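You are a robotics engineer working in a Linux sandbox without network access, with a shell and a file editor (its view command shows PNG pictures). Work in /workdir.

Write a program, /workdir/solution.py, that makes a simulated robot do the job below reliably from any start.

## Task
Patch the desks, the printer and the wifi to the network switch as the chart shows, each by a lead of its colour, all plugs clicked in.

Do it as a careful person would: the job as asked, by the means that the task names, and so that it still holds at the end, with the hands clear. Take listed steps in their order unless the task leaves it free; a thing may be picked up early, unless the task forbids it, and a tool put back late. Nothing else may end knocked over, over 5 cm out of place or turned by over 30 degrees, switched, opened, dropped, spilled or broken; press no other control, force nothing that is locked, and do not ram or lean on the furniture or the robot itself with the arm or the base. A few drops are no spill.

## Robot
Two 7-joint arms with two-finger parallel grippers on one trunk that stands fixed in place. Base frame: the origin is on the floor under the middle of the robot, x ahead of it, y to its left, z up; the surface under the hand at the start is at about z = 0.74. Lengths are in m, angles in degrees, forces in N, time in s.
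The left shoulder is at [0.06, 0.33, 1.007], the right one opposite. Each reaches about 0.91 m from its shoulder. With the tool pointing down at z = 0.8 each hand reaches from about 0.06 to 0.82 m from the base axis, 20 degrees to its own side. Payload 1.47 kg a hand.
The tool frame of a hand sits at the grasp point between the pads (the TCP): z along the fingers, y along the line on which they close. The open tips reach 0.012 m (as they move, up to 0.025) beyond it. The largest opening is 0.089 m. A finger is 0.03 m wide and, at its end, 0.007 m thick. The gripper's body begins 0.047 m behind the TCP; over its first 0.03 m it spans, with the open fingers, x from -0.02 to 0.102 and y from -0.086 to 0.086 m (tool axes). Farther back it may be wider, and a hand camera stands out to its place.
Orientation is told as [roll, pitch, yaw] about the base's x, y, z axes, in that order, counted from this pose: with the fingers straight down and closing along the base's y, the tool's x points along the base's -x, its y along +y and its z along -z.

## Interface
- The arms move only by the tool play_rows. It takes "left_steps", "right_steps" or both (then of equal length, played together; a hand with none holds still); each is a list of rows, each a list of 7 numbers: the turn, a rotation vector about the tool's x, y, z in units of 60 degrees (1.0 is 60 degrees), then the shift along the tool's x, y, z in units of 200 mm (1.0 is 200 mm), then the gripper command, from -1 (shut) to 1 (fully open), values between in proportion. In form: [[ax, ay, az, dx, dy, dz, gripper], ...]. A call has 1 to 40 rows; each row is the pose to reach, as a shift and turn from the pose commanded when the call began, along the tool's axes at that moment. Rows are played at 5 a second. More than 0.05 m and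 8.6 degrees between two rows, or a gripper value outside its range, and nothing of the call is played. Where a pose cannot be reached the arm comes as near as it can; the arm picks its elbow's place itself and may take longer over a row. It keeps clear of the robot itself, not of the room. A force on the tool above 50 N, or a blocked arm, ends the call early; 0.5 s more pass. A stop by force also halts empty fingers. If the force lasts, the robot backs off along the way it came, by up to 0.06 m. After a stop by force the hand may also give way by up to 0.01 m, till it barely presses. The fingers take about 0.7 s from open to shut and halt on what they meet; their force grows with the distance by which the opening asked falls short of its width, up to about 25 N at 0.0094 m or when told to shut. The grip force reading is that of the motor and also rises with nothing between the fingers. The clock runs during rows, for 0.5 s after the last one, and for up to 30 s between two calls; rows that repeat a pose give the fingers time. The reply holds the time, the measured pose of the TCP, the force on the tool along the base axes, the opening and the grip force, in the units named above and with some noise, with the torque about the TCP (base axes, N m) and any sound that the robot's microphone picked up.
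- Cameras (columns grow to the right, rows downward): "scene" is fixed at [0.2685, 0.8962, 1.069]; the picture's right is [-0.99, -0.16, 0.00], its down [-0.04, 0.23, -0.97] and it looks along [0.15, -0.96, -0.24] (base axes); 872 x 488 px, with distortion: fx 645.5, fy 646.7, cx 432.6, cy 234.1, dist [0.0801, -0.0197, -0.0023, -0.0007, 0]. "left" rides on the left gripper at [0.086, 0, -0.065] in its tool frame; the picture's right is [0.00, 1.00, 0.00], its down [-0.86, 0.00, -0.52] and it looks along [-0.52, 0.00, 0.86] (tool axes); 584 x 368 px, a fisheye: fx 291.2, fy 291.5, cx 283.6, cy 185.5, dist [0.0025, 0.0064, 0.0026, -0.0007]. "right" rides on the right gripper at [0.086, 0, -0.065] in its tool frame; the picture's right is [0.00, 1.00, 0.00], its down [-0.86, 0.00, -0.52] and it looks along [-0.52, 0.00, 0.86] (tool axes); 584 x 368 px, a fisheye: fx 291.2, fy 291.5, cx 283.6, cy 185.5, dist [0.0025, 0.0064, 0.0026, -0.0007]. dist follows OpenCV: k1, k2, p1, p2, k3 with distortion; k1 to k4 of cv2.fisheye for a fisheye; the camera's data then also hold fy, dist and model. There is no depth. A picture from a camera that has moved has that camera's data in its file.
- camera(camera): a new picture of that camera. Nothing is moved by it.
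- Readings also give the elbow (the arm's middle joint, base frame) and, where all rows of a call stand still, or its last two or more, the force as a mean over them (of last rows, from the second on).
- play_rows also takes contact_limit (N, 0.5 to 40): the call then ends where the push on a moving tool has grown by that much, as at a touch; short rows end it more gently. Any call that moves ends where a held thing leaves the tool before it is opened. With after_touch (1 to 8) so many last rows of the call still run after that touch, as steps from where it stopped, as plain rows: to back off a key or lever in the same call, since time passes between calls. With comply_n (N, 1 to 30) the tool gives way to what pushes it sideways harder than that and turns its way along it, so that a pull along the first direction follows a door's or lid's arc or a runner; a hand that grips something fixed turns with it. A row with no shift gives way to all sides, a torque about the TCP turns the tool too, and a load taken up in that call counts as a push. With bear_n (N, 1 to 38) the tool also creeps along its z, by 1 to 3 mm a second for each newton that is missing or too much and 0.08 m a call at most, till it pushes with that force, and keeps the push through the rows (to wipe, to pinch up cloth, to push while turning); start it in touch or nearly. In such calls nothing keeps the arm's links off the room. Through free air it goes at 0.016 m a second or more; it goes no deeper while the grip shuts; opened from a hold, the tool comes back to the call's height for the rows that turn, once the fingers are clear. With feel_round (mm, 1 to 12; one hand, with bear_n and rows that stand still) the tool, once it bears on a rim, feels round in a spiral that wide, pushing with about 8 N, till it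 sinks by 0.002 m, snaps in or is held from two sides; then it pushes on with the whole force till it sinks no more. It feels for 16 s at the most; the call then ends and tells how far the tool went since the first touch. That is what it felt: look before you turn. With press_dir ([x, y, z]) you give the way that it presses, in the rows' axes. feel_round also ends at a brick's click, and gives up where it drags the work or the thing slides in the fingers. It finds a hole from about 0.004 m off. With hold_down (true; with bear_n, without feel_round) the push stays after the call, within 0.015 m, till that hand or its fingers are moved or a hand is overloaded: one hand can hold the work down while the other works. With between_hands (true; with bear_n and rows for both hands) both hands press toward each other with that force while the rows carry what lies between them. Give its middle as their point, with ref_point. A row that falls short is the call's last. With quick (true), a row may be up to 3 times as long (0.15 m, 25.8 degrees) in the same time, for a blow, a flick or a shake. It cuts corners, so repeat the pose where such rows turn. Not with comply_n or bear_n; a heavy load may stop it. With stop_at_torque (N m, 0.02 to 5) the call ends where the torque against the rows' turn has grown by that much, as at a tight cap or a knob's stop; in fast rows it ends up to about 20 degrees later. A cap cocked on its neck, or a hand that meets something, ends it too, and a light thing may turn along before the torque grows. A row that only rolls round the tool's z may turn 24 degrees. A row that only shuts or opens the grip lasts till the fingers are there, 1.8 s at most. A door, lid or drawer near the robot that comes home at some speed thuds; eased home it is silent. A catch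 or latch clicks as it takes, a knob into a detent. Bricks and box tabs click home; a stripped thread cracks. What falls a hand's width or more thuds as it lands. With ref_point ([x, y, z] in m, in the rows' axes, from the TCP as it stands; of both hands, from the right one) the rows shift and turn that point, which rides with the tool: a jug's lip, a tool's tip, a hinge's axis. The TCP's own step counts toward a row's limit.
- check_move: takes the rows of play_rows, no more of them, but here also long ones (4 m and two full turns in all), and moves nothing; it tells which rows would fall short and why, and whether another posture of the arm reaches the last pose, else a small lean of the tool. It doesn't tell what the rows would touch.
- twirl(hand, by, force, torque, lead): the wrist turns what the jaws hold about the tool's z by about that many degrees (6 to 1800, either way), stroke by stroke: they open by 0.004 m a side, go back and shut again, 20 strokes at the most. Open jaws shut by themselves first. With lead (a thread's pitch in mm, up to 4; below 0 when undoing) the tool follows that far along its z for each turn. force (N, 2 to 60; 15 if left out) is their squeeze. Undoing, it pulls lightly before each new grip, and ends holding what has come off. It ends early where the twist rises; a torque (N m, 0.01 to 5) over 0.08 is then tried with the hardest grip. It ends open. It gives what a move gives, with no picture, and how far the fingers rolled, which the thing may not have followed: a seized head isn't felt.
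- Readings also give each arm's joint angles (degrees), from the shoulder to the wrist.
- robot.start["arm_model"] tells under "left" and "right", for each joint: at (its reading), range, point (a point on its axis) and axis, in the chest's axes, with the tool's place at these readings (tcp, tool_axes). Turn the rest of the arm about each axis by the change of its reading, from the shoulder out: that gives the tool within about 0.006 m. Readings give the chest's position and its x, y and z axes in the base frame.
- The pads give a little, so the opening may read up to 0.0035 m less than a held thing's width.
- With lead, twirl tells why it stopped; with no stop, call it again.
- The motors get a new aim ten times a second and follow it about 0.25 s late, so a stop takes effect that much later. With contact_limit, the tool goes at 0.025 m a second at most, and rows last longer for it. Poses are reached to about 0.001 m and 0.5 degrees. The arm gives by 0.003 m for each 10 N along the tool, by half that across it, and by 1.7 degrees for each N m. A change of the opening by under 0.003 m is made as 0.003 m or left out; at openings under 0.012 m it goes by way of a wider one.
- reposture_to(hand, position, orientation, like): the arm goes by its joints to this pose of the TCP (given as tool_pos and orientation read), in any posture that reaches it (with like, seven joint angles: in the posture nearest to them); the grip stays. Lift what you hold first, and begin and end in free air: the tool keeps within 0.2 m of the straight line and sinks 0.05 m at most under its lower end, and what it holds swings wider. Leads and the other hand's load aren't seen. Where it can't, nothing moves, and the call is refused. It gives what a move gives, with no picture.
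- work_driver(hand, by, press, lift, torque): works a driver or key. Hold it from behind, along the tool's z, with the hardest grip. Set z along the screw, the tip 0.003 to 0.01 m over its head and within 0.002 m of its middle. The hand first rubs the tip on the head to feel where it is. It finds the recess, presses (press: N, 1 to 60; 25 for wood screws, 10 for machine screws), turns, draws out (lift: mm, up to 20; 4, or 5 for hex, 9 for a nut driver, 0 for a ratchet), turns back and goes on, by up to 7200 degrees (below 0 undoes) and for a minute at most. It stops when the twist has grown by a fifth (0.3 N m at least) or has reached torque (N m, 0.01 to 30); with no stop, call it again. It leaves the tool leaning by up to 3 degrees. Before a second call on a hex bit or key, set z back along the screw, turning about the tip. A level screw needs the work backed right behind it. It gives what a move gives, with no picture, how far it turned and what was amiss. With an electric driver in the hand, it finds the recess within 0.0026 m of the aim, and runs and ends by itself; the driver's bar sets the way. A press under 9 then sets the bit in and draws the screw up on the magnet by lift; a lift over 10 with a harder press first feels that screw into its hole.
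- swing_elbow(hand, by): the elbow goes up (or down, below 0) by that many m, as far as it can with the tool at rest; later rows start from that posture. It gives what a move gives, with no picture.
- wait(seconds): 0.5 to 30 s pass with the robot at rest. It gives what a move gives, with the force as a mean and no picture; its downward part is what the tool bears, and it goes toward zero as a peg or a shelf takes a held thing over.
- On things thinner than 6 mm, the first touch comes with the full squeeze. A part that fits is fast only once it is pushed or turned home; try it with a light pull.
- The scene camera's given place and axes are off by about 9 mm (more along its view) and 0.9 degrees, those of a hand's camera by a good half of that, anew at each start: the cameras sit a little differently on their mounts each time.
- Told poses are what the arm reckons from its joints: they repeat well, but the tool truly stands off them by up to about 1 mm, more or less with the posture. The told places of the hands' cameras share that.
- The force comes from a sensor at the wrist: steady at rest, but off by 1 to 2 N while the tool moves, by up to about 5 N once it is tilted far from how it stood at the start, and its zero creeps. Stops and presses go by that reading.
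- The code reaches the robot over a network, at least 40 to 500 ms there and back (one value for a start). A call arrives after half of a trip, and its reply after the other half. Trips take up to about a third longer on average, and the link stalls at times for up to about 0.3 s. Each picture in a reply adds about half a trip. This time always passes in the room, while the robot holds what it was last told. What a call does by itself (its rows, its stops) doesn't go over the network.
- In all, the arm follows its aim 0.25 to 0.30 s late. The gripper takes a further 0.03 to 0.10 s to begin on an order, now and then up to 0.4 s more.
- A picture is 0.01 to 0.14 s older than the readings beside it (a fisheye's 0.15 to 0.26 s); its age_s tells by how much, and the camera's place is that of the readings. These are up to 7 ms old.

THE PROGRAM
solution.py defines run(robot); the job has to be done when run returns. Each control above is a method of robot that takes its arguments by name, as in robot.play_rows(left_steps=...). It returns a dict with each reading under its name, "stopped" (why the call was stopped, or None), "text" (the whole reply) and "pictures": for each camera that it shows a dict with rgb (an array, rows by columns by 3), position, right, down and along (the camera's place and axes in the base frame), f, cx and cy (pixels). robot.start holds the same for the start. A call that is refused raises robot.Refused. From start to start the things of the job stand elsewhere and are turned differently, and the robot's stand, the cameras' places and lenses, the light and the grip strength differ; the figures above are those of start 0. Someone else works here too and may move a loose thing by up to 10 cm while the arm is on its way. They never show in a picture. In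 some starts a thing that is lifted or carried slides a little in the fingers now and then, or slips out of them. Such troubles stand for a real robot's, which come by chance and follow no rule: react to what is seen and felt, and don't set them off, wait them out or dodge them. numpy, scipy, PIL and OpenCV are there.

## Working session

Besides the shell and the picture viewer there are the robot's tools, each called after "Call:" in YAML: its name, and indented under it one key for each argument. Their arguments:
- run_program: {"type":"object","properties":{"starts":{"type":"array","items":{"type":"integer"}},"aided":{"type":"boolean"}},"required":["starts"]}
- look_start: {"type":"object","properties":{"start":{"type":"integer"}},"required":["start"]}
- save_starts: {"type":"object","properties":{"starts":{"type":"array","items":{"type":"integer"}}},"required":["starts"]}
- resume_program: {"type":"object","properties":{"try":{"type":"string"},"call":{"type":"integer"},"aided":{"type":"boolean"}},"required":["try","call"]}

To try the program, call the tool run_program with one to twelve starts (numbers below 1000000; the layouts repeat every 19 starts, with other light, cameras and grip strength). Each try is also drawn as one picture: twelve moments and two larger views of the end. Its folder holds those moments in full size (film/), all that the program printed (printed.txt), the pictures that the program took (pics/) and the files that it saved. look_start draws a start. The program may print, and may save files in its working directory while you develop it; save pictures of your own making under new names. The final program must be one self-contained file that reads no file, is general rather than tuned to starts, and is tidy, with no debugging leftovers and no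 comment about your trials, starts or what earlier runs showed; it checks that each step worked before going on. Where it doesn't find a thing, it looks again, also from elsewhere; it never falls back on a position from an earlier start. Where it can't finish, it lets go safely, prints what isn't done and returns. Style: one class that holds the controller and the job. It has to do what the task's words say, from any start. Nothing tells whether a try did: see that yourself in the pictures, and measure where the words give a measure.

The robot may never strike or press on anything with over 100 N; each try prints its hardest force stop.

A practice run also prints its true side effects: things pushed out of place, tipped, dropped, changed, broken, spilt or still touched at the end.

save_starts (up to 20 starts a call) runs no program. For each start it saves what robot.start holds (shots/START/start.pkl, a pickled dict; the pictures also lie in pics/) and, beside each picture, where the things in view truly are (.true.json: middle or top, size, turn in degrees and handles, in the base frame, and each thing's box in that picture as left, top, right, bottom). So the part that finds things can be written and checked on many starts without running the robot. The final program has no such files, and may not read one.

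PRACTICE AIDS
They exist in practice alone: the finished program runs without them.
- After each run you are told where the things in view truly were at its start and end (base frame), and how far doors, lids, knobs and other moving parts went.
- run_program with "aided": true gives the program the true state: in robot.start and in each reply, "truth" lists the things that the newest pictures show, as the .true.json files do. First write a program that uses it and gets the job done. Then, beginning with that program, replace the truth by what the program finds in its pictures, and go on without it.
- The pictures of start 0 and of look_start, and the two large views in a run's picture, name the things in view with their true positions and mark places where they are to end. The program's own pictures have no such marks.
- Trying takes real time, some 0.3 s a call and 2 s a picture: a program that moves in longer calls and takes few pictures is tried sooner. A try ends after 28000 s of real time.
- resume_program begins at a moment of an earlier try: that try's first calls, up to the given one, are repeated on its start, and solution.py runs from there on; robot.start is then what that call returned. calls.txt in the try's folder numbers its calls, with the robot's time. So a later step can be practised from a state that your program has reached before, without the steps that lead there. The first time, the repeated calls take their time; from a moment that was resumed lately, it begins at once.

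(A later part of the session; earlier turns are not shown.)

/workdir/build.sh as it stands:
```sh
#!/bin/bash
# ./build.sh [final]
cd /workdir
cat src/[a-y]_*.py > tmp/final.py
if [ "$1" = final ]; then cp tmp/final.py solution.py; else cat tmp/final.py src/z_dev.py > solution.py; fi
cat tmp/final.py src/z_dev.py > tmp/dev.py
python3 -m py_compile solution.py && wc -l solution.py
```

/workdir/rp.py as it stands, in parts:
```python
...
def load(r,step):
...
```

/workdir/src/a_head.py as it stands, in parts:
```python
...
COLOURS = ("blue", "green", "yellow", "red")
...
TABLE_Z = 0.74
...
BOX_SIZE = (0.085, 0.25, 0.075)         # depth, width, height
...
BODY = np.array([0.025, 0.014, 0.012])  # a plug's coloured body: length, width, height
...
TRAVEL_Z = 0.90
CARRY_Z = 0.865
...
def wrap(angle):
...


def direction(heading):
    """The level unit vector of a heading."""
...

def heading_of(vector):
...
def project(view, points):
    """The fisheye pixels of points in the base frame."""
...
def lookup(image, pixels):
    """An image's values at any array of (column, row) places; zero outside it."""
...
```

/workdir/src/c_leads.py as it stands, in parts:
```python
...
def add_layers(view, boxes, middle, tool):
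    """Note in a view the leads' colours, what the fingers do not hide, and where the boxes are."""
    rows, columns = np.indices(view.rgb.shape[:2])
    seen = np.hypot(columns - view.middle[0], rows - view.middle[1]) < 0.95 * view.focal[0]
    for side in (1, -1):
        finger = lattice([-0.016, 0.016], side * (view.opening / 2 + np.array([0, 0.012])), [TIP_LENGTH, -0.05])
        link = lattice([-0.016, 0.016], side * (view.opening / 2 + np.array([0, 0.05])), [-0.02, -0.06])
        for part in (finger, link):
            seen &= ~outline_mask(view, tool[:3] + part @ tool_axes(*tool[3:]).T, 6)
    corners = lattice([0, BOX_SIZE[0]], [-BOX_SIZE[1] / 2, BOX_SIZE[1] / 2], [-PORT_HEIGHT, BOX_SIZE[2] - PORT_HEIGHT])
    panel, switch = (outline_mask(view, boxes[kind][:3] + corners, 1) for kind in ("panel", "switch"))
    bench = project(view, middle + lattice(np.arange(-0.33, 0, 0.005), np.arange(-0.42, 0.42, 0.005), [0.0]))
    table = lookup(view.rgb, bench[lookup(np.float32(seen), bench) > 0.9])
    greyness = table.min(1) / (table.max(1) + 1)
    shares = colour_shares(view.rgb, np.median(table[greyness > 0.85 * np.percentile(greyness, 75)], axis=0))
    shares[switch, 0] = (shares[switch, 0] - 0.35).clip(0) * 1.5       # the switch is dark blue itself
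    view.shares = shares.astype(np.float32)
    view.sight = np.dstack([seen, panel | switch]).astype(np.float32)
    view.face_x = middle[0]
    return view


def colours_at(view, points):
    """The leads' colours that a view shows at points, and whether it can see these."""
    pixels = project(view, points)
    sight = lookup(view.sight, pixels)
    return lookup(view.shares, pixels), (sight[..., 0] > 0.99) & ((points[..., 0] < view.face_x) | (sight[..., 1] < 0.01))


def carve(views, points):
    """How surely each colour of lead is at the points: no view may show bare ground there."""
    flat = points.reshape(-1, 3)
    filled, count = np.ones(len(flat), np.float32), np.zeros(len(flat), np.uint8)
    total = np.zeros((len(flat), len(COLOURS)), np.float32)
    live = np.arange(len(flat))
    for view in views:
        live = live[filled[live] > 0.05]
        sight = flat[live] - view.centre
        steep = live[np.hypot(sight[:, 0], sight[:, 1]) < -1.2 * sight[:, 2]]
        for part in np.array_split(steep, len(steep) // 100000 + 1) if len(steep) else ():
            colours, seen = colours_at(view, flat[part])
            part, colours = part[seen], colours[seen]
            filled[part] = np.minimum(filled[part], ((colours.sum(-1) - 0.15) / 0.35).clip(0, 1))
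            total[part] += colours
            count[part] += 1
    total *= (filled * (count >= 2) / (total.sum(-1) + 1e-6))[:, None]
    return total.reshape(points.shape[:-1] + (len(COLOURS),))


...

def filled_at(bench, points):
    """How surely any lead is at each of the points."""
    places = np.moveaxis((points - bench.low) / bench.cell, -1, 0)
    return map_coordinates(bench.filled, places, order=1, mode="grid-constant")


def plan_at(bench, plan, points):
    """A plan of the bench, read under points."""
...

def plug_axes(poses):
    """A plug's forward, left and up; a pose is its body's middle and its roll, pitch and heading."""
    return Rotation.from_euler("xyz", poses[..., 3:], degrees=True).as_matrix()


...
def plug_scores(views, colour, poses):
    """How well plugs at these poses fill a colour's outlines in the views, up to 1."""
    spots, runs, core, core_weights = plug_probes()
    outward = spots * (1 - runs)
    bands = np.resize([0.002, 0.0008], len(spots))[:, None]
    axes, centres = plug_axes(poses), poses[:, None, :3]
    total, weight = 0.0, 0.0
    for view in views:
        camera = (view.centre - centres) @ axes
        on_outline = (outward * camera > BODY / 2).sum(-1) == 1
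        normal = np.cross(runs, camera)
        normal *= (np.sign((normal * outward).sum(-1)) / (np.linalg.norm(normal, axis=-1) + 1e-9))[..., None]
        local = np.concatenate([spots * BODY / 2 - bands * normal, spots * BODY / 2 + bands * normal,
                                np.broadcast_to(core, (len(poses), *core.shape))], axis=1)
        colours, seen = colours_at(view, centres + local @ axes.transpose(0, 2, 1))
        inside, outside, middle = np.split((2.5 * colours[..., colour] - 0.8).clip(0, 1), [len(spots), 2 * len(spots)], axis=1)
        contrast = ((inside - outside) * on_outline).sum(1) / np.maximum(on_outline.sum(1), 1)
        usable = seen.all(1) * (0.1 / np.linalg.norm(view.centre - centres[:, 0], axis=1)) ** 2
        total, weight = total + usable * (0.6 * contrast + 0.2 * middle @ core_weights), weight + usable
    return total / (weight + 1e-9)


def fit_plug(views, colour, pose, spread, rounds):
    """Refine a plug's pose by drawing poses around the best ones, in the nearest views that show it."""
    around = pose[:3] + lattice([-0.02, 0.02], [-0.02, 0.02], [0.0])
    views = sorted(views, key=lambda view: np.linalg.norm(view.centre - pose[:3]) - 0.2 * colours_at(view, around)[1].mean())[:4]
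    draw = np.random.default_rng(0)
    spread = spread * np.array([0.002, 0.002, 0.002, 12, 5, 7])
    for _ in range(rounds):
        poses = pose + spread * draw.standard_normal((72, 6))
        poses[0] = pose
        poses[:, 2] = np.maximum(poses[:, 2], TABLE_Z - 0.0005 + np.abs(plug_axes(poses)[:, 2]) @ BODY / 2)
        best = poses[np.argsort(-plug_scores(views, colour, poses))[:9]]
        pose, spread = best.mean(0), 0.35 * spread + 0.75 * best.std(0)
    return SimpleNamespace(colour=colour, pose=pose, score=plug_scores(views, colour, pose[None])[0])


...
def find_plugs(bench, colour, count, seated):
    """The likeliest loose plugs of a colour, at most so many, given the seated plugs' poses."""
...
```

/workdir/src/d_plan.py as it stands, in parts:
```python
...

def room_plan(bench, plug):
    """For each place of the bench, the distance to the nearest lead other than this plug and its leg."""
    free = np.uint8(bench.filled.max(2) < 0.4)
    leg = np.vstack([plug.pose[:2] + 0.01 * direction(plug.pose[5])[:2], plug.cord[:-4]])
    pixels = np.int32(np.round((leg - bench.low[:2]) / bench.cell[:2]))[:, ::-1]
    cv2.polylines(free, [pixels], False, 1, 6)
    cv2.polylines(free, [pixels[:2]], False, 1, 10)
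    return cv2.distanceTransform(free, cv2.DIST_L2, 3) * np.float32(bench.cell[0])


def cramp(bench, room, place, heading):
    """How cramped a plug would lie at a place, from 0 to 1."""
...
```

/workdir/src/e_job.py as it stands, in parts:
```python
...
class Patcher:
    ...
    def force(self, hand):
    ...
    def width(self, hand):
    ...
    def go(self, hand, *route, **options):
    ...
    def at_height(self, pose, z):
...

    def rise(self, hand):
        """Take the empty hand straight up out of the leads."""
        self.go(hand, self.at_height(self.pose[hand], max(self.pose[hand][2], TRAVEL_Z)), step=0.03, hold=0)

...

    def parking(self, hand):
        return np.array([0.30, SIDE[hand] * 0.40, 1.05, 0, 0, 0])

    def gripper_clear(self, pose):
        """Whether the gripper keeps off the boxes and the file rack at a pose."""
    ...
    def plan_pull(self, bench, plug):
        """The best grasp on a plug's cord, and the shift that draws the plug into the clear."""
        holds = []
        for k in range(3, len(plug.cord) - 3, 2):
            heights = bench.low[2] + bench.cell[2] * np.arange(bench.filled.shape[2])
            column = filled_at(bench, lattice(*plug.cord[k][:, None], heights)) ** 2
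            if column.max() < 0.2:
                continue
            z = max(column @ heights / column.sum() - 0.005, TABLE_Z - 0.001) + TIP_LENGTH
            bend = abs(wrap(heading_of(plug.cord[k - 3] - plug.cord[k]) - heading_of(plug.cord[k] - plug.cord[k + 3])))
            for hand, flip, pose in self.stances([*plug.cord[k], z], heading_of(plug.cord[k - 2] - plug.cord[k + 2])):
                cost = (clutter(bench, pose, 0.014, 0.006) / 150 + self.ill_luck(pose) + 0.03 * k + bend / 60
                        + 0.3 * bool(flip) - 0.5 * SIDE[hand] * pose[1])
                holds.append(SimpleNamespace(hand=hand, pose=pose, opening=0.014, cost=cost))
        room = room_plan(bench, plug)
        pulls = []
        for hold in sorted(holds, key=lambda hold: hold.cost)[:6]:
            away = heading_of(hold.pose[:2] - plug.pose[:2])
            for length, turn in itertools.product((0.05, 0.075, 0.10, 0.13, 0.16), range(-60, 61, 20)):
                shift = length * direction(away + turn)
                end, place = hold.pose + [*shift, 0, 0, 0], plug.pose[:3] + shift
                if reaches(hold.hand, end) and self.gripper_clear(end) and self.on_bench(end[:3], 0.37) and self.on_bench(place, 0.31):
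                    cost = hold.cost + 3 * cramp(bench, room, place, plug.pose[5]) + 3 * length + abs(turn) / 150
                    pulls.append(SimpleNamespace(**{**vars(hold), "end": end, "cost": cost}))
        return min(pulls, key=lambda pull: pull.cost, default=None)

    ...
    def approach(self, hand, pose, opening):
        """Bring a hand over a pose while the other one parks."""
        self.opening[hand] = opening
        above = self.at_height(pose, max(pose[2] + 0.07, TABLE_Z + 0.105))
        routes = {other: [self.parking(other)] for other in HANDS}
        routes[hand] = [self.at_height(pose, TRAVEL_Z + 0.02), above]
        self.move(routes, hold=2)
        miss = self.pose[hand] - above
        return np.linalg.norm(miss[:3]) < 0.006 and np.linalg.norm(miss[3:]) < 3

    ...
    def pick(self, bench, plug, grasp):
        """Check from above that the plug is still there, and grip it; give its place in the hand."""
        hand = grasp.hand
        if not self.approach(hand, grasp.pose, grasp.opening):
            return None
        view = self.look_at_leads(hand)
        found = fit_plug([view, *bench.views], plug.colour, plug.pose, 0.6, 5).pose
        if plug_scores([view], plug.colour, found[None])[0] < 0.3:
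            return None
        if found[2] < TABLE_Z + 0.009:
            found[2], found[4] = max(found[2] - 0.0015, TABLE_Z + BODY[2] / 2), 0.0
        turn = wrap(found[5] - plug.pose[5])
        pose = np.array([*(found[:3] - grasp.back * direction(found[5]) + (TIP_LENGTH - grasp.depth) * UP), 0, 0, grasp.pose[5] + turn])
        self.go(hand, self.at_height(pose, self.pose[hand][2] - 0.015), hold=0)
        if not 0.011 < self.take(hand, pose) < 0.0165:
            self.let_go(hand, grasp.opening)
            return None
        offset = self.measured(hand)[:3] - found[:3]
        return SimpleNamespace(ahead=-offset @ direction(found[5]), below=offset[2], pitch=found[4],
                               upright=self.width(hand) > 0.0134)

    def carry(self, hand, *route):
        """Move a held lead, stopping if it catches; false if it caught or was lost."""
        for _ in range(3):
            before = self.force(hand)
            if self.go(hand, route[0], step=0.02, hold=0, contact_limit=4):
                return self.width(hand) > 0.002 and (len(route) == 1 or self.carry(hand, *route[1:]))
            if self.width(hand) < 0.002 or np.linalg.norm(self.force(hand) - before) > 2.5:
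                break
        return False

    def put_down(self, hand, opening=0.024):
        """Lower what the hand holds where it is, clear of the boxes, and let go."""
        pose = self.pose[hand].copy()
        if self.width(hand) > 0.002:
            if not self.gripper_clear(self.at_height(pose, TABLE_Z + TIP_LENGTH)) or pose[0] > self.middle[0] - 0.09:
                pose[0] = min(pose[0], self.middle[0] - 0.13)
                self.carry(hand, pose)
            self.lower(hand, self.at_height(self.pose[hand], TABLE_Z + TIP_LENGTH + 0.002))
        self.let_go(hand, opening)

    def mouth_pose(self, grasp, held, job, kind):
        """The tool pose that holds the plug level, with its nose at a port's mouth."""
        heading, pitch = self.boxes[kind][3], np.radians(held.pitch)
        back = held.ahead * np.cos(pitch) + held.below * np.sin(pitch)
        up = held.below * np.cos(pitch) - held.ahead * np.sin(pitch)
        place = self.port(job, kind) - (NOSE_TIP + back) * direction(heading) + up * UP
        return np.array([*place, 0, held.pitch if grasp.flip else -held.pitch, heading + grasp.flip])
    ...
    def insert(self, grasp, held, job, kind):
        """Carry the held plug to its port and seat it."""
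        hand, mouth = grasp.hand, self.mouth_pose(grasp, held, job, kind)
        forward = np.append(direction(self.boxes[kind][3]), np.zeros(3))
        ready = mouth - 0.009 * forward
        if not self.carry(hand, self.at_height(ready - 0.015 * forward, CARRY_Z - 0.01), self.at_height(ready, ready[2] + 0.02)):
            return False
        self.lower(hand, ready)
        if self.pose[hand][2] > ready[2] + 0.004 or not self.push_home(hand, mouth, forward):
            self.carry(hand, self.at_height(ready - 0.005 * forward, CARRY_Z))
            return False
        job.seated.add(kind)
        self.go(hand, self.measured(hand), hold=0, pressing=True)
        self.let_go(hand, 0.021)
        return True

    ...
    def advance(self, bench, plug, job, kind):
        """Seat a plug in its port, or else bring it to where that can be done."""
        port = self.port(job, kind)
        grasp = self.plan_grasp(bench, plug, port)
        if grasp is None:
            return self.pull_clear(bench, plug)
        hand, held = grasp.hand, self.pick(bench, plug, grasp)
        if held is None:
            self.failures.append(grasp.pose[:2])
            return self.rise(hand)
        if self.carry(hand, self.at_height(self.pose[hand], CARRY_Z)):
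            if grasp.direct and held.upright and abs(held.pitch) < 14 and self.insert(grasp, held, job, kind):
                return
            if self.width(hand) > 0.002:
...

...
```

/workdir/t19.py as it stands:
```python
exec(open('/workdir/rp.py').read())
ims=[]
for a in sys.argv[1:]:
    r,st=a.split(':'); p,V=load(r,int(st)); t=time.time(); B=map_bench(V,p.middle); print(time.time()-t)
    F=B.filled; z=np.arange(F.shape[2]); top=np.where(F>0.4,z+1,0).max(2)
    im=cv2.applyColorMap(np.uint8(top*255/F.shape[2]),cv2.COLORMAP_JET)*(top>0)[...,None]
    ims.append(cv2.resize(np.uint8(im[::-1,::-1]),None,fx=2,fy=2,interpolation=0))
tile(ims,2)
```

View /workdir/tmp/a.png

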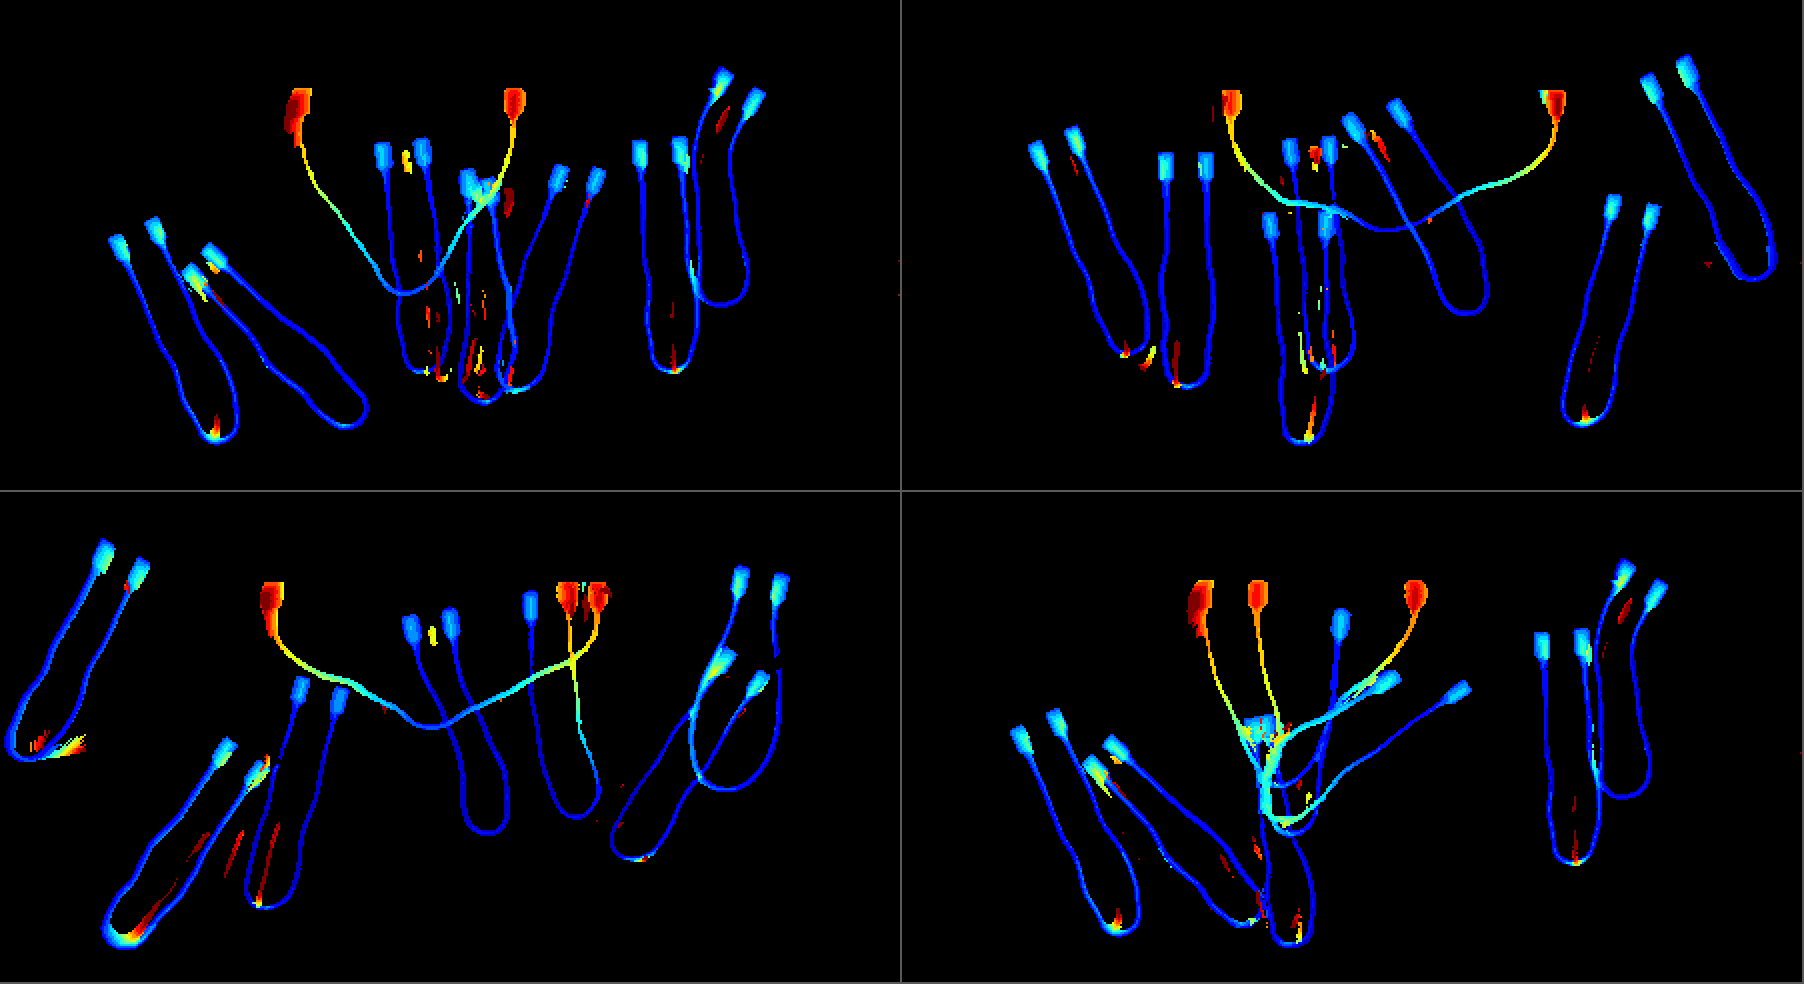

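```bash
cd /workdir; python3 - <<'E'
s=open('src/c_leads.py').read()
a=s.index("def carve("); b=s.index("def filled_at")
s=s[:a]+'''def steep_part(view, points):
    """The indices of the points that a view looks down on steeply."""
    sight = points - view.centre
    return np.flatnonzero(np.hypot(sight[:, 0], sight[:, 1]) < -1.35 * sight[:, 2])


def carve(views, points):
    """How surely each colour of lead is at the points: no view may show bare ground there."""
    filled, count = np.ones(len(points), np.float32), np.zeros(len(points), np.uint8)
    total = np.zeros((len(points), len(COLOURS)), np.float32)
    live = np.arange(len(points))
    for view in views:
        live = live[filled[live] > 0.05]
        steep = live[steep_part(view, points[live])]
        for part in np.array_split(steep, len(steep) // 100000 + 1) if len(steep) else ():
            colours, seen = colours_at(view, points[part])
            part, colours = part[seen], colours[seen]
            filled[part] = np.minimum(filled[part], ((colours.sum(-1) - 0.15) / 0.35).clip(0, 1))
            total[part] += colours
            count[part] += 1
    total *= (filled * (count >= 2) / (total.sum(-1) + 1e-6))[:, None]
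    return total


def ghosts(views, points, colours):
    """Which carved points are mere crossings of sight lines: in every view a lower lead lies behind them."""
    ghostly = np.ones(len(points), bool)
    for view in views:
        part = steep_part(view, points)
        if len(part):
            part = part[colours_at(view, points[part])[1]]
            columns, rows = np.int32(project(view, points[part]).round()).T
            shown = view.shares[rows, columns].argmax(-1)
            solid = colours[part, shown] > 0.3
            lowest = np.full(view.rgb.shape[:2], np.inf, np.float32)
            np.minimum.at(lowest, (rows[solid], columns[solid]), points[part[solid], 2])
            ghostly[part] &= cv2.erode(lowest, np.ones((3, 3), np.uint8))[rows, columns] < points[part, 2] - 0.017
    return ghostly


def map_bench(views, middle):
    """The leads over the table, as a grid of x, y, height and colour."""
    low, cell, shape = middle + [-0.40, -0.45, 0.0025], np.array([0.002, 0.002, 0.004]), (250, 450, 15)
    points = np.float32(low) + np.float32(cell) * np.indices(shape, np.float32).reshape(3, -1).T
    colours = carve(views, points)
    carved = np.flatnonzero(colours.sum(-1) > 0.05)
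    colours[carved[ghosts(views, points[carved], colours[carved])]] = 0
    grid = colours.reshape(*shape, len(COLOURS))
    return SimpleNamespace(low=low, cell=cell, grid=grid, filled=grid.sum(-1), plans=grid.max(2), views=views)


'''+s[b:]
open('src/c_leads.py','w').write(s)
E
python3 t19.py 010_3:2 010_8:3 010_11:3 010_3:4;  sed -n '/step 2/,/step 3/p' runs/010_start3/out.txt | grep '#' | cut -c1-320
```

```text
0.9773750305175781
0.9401872158050537
0.9855654239654541
0.9379820823669434
      #114 t=156.4 l n=20 cl=3 p=[0.545, 0.0707, 0.7655] o=[-0.2, -0.1, 9.5] F=[0.0, 0.1, 0.2] w=0.0137 stopped in row 20 (left hand): the force on the tool changed by as much as was asked; the commanded pose now lies on the row's line, as far along as t
      #115 t=157.5 l n=1 cl=3 p=[0.5451, 0.0708, 0.7654] o=[0.0, 0.0, 9.5] F=[0.4, 0.5, 0.4] w=0.0137 stopped in row 1 (left hand): the force on the tool changed by as much as was asked; the commanded pose now lies on the row's line, as far along as th
      #116 t=158.7 l n=1 cl=3 p=[0.5456, 0.0699, 0.7653] o=[0.0, 0.0, 9.5] F=[-0.1, -0.1, 0.6] w=0.0137 stopped in row 1 (left hand): the force on the tool changed by as much as was asked; the commanded pose now lies on the row's line, as far along as th
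      #117 t=159.5 l n=1 cl=None p=[0.5455, 0.0701, 0.7664] o=[0.0, 0.0, 9.5] F=[0.1, 0.1, 0.4] w=0.0137
      #118 t=160.5 l n=1 cl=None p=[0.5456, 0.07, 0.7664] o=[0.0, 0.0, 9.5] F=[0.2, 0.1, 0.2] w=0.0046
      #119 t=161.6 l n=1 cl=4 p=[0.5446, 0.0702, 0.7784] o=[0.0, 0.0, 9.5] F=[0.0, -0.1, -0.3] w=0.0046
      #120 t=166.5 l n=8 cl=4 p=[0.4621, 0.1213, 0.7785] o=[0.0, -0.1, 9.5] F=[1.5, -0.1, 0.1] w=0.0046 stopped in row 6 (left hand): the force on the tool changed by as much as was asked; the commanded pose now lies on the row's line, as far along as th
      #121 t=167.7 l n=4 cl=4 p=[0.4598, 0.124, 0.7793] o=[0.0, -0.2, 9.6] F=[3.3, 0.5, 0.1] w=0.0046 stopped in row 1 (left hand): the force on the tool changed by as much as was asked; the commanded pose now lies on the row's line, as far along as th
      #122 t=168.8 l n=3 cl=4 p=[0.4591, 0.125, 0.7787] o=[0.0, -0.2, 9.6] F=[4.1, 0.6, 0.4] w=0.0046 stopped in row 1 (left hand): the force on the tool changed by as much as was asked; the commanded pose now lies on the row's line, as far along as th
      #123 t=170.1 l n=3 cl=3 p=[0.4599, 0.1249, 0.7678] o=[0.0, -0.4, 9.6] F=[6.2, 1.0, 1.5] w=0.0046
      #124 t=172.3 l n=1 cl=None p=[0.4622, 0.1249, 0.7685] o=[0.0, -0.5, 9.5] F=[1.7, -0.5, 0.4] w=0.0141
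      #125 t=174.5 l n=5 cl=None p=[0.4716, 0.1289, 0.8912] o=[-0.3, -2.0, 10.7] F=[35.5, -2.6, -21.0] w=0.0141
```

View /workdir/tmp/a.png

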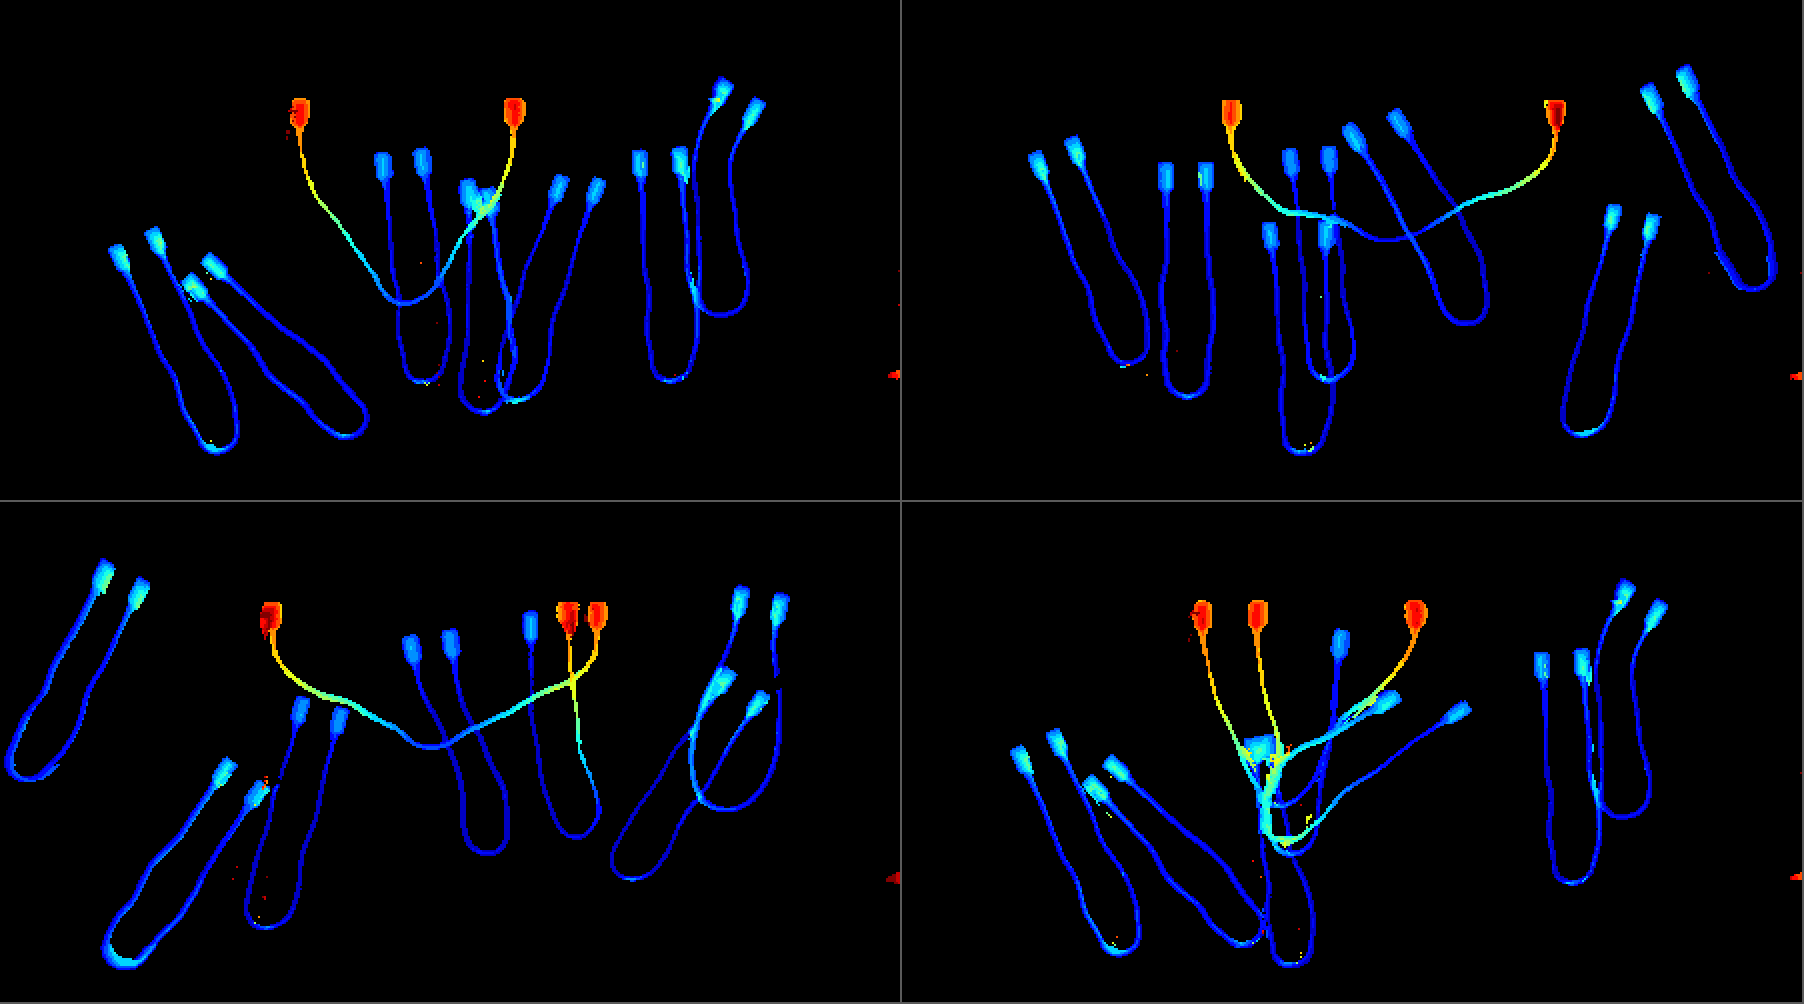

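```bash
cd /workdir; grep -c stopped runs/010_start{3,8,11}/out.txt; grep -h stopped runs/010_start{8,11}/out.txt | cut -c1-130; grep -v '^      #' runs/010_start8/out.txt | sed -n '/step 2/,/step 3/p' | cut -c1-220
python3 - <<'E'
s=open('src/c_leads.py').read()
s=s.replace('''    view.face_x = middle[0]
''','''    view.boxes_middle = middle
    view.boxes_end = (boxes["panel"][1] - boxes["switch"][1] + BOX_SIZE[1]) / 2
''')
s=s.replace('''    sight = lookup(view.sight, pixels)
    return lookup(view.shares, pixels), (sight[..., 0] > 0.99) & ((points[..., 0] < view.face_x) | (sight[..., 1] < 0.01))
''','''    sight = lookup(view.sight, pixels)
    clear = (points[..., 0] < view.boxes_middle[0]) | (sight[..., 1] < 0.01)
    aside = view.centre[1] - view.boxes_middle[1]
    if abs(aside) > view.boxes_end:
        clear |= np.sign(aside) * (points[..., 1] - view.boxes_middle[1]) > view.boxes_end - 0.008
    return lookup(view.shares, pixels), clear & (sight[..., 0] > 0.99)
''')
s=s.replace("np.array([0.002, 0.002, 0.002, 12, 5, 7])","np.array([0.002, 0.002, 0.002, 0, 5, 7])")
s=s.replace("spots * BODY / 2 - bands * normal, spots * BODY / 2 + bands * normal","spots * BODY / 2 + (BLUR - bands) * normal, spots * BODY / 2 + (BLUR + bands) * normal")
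s=s.replace("def plug_axes","BLUR=0.0004\ndef plug_axes")
open('src/c_leads.py','w').write(s)
E
cat > t20.py <<'E'
exec(open('/workdir/rp.py').read())
S={r:load(r,0) for r in ('010_3','010_8','010_11')}; Bs={r:map_bench(V,p.middle) for r,(p,V) in S.items()}
for BLUR in (0,0.0004,0.0008):
  for r,B in Bs.items():
    P=[q for c,n in enumerate((6,6,2,2)) for q in find_plugs(B,c,n,[])]
    T=[t for t in json.load(open(f'shots/{r[4:]}/pics/000_scene.true.json'))['things'] if 'plug' in t['name']]; e=[]
    for t_ in T:
        p=min(P,key=lambda p:np.linalg.norm(p.pose[:3]-t_['centre'])); d=(p.pose[:3]-t_['centre'])@plug_axes(p.pose*[1,1,1,0,0,1])
        e.append([*(d*1e3),p.pose[4],wrap(2*(p.pose[5]-t_['yaw']-90))/2])
    e=np.array(e); print(BLUR,r,len(P),np.round([min(p.score for p in P),np.median([p.score for p in P])],2),'med',np.median(e,0).round(1),'sd',e.std(0).round(1))
E
python3 t20.py
```

```text
runs/010_start3/out.txt:6
runs/010_start8/out.txt:3
runs/010_start11/out.txt:0
      #76 t=104.5 r n=20 cl=3 p=[0.4215, -0.0343, 0.7697] o=[0.0, 0.1, 21.6] F=[0.2, -0.5, 1.1] w=0.0131 stopped in row 20 (right 
      #77 t=105.6 r n=1 cl=3 p=[0.4214, -0.0342, 0.7698] o=[0.0, 0.1, 21.6] F=[0.2, -0.2, 1.0] w=0.0131 stopped in row 1 (right ha
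      #78 t=106.7 r n=1 cl=3 p=[0.4214, -0.0342, 0.7697] o=[0.0, 0.1, 21.5] F=[0.3, -0.4, 1.1] w=0.0131 stopped in row 1 (right ha
== step 2 call 85 t=121.0 real=202 cpu=13 seated=1
  seated fill [1.0]
  pairs green True 34*:5 05*:8 45:9 35:11 12*:12 04:23 [9.0, 0.71, 0.71, 0.68, 0.67, 0.67]
  > advance B {colour=1 pose=[0.2970 0.0621 0.7498 -11.6 -8.9 78.5] score=0.6684} {colour=1 ports={'panel': 4, 'switch': 6} seated={'switch'}} panel
  > pick B {colour=1 pose=[0.2970 0.0621 0.7498 -11.6 -8.9 78.5] score=0.6684} {hand=left flip=0 pose=[0.2945 0.0499 0.7703 0.0 0.0 78.5] opening=0.0280 back=0.0125 depth=0.0040 direct=True cost=0.0621}
  > take left [0.2948 0.0499 0.7679 0.0 0.0 76.8]
  < take 0.0144
  < pick {ahead=0.0128 below=0.0202 pitch=0.0000 upright=True}
  > push_home left [0.5088 0.2212 0.8002 0.0 -0.0 0.0] [1.0000 0.0005 0.0000 0.0 0.0 0.0]
  < push_home True
  < insert True
  < advance None
== step 3 call 119 t=176.3 real=331 cpu=17 seated=2
0 010_3 16 [0.66 0.76] med [-3.4  0.4  0.5 -0.6 -0.7] sd [0.3 0.8 0.6 3.6 1.1]
0 010_8 16 [0.68 0.75] med [-2.8 -0.4  0.  -2.  -0.4] sd [0.4 0.4 0.6 1.9 0.6]
0 010_11 16 [0.64 0.75] med [-3.7  0.4  0.2 -2.2 -0.3] sd [0.2 0.5 0.3 2.3 1. ]
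0.0004 010_3 16 [0.64 0.71] med [-3.8  0.4  0.4 -1.1 -1. ] sd [0.4 1.  0.7 3.7 1.3]
0.0004 010_8 16 [0.63 0.7 ] med [-3.2 -0.3  0.1 -1.9  0. ] sd [0.4 0.9 0.6 2.4 1.3]
0.0004 010_11 16 [0.6  0.69] med [-4.   0.3 -0.2 -0.6 -0.2] sd [0.3 0.7 0.6 2.  1.5]
0.0008 010_3 16 [0.61 0.66] med [-4.2  1.3  0.4 -1.4  1.3] sd [0.4 1.1 0.8 3.5 1.8]
0.0008 010_8 16 [0.6  0.65] med [-3.7  0.6  0.2 -2.   0.7] sd [0.4 1.2 0.6 2.5 1.9]
0.0008 010_11 16 [0.55 0.64] med [-4.5  1.6 -0.1 -0.6  1.5] sd [0.4 1.4 0.2 1.8 2.2]
```

```bash
cd /workdir; python3 - <<'E'
s=open('src/c_leads.py').read()
s=s.replace("spots * BODY / 2 + (BLUR - bands) * normal, spots * BODY / 2 + (BLUR + bands) * normal","spots * BODY / 2 - bands * normal, spots * BODY / 2 + bands * normal").replace("BLUR=0.0004\n","")
open('src/c_leads.py','w').write(s)
s=open('src/d_plan.py').read()
s=s.replace('''def room_plan(bench, plug):
    """For each place of the bench, the distance to the nearest lead other than this plug and its leg."""
    free = np.uint8(bench.filled.max(2) < 0.4)
''','''def room_plan(bench, plug, above=0.0):
    """For each place, the distance to the nearest lead above some height, this plug and its leg aside."""
    free = np.uint8(cv2.blur(bench.filled[:, :, round(above / bench.cell[2]):].max(2), (2, 2)) < 0.4)
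''')
open('src/d_plan.py','w').write(s)
s=open('src/e_job.py').read()
a=s.index("    def rise("); b=s.index("    def parking")
s=s[:a]+'''    def carry(self, hand, *route):
        """Move gently among the leads; if something catches, go a little back and give the tug on the hand."""
        for pose in route:
            start, before = self.pose[hand], self.force(hand)
            if not self.go(hand, pose, step=0.02, hold=0, contact_limit=4):
                tug, back = self.force(hand) - before, start - self.pose[hand]
                self.go(hand, self.pose[hand] + back * 0.03 / max(np.linalg.norm(back[:3]), 0.03), step=0.01, hold=0)
                return tug
        return None

    def rise(self, hand):
        """Take the empty hand up out of the leads, giving way to a cord that clings to it."""
        for _ in range(4):
            tug = self.carry(hand, self.at_height(self.pose[hand], max(self.pose[hand][2], CARRY_Z)))
            if tug is None:
                return
            aside = self.pose[hand] + [*(0.02 * direction(heading_of(tug))), 0, 0, 0]
            if self.gripper_clear(aside):
                self.carry(hand, aside)

    def lower(self, hand, pose):
        """Go gently down to a pose, or till something is touched and then a little back."""
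        if not self.go(hand, pose, step=0.004, hold=0, contact_limit=3):
            self.go(hand, self.pose[hand] + [0, 0, 0.0008, 0, 0, 0], hold=0)

'''+s[b:]
a=s.index("    def carry(self, hand, *route):\n        \"\"\"Move a held"); b=s.index("    def put_down")
s=s[:a]+'''    def bring(self, hand, *route):
        """Carry a held lead; false if it caught or was lost."""
        return self.carry(hand, *route) is None and self.width(hand) > 0.002

'''+s[b:]
s=s.replace("if not self.carry(hand, self.at_height(ready - 0.015","if not self.bring(hand, self.at_height(ready - 0.015")
s=s.replace("if self.carry(hand, self.at_height(self.pose[hand], CARRY_Z)):","if self.bring(hand, self.at_height(self.pose[hand], CARRY_Z)):")
s=s.replace("        room = room_plan(bench, plug)\n        pulls = []","        room, way = room_plan(bench, plug), room_plan(bench, plug, above=0.008)\n        pulls = []")
s=s.replace("sorted(holds, key=lambda hold: hold.cost)[:6]:","sorted(holds, key=lambda hold: hold.cost)[:16]:")
s=s.replace("(0.05, 0.075, 0.10, 0.13, 0.16), range(-60, 61, 20)","(0.04, 0.06, 0.08, 0.10, 0.13, 0.16), range(-60, 61, 20)")
s=s.replace('''                    cost = hold.cost + 3 * cramp(bench, room, place, plug.pose[5]) + 3 * length + abs(turn) / 150
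''','''                    gap = plan_at(bench, way, hold.pose[:3] + np.outer(np.arange(0.02, length + 0.02, 0.005), shift / length)).min()
                    cost = (hold.cost + 3 * cramp(bench, room, place, plug.pose[5]) + 4 * max(1 - gap / 0.02, 0)
                            + 3 * length + abs(turn) / 150)
''')
s=s.replace('''        if found[2] < TABLE_Z + 0.009:
            found[2], found[4] = max(found[2] - 0.0015, TABLE_Z + BODY[2] / 2), 0.0
''','''        if found[2] < TABLE_Z + 0.0075:
            found[2], found[4] = TABLE_Z + BODY[2] / 2, 0.0
''')
# the last survey pose and the first move out of the leads
s=s.replace("        routes[hand] = [self.at_height(pose, TRAVEL_Z + 0.02), above]","        routes[hand] = [self.at_height(pose, TRAVEL_Z), above]")
open('src/e_job.py','w').write(s)
E
echo 40 > limit.txt; ./build.sh
```

```text
1192 solution.py
```

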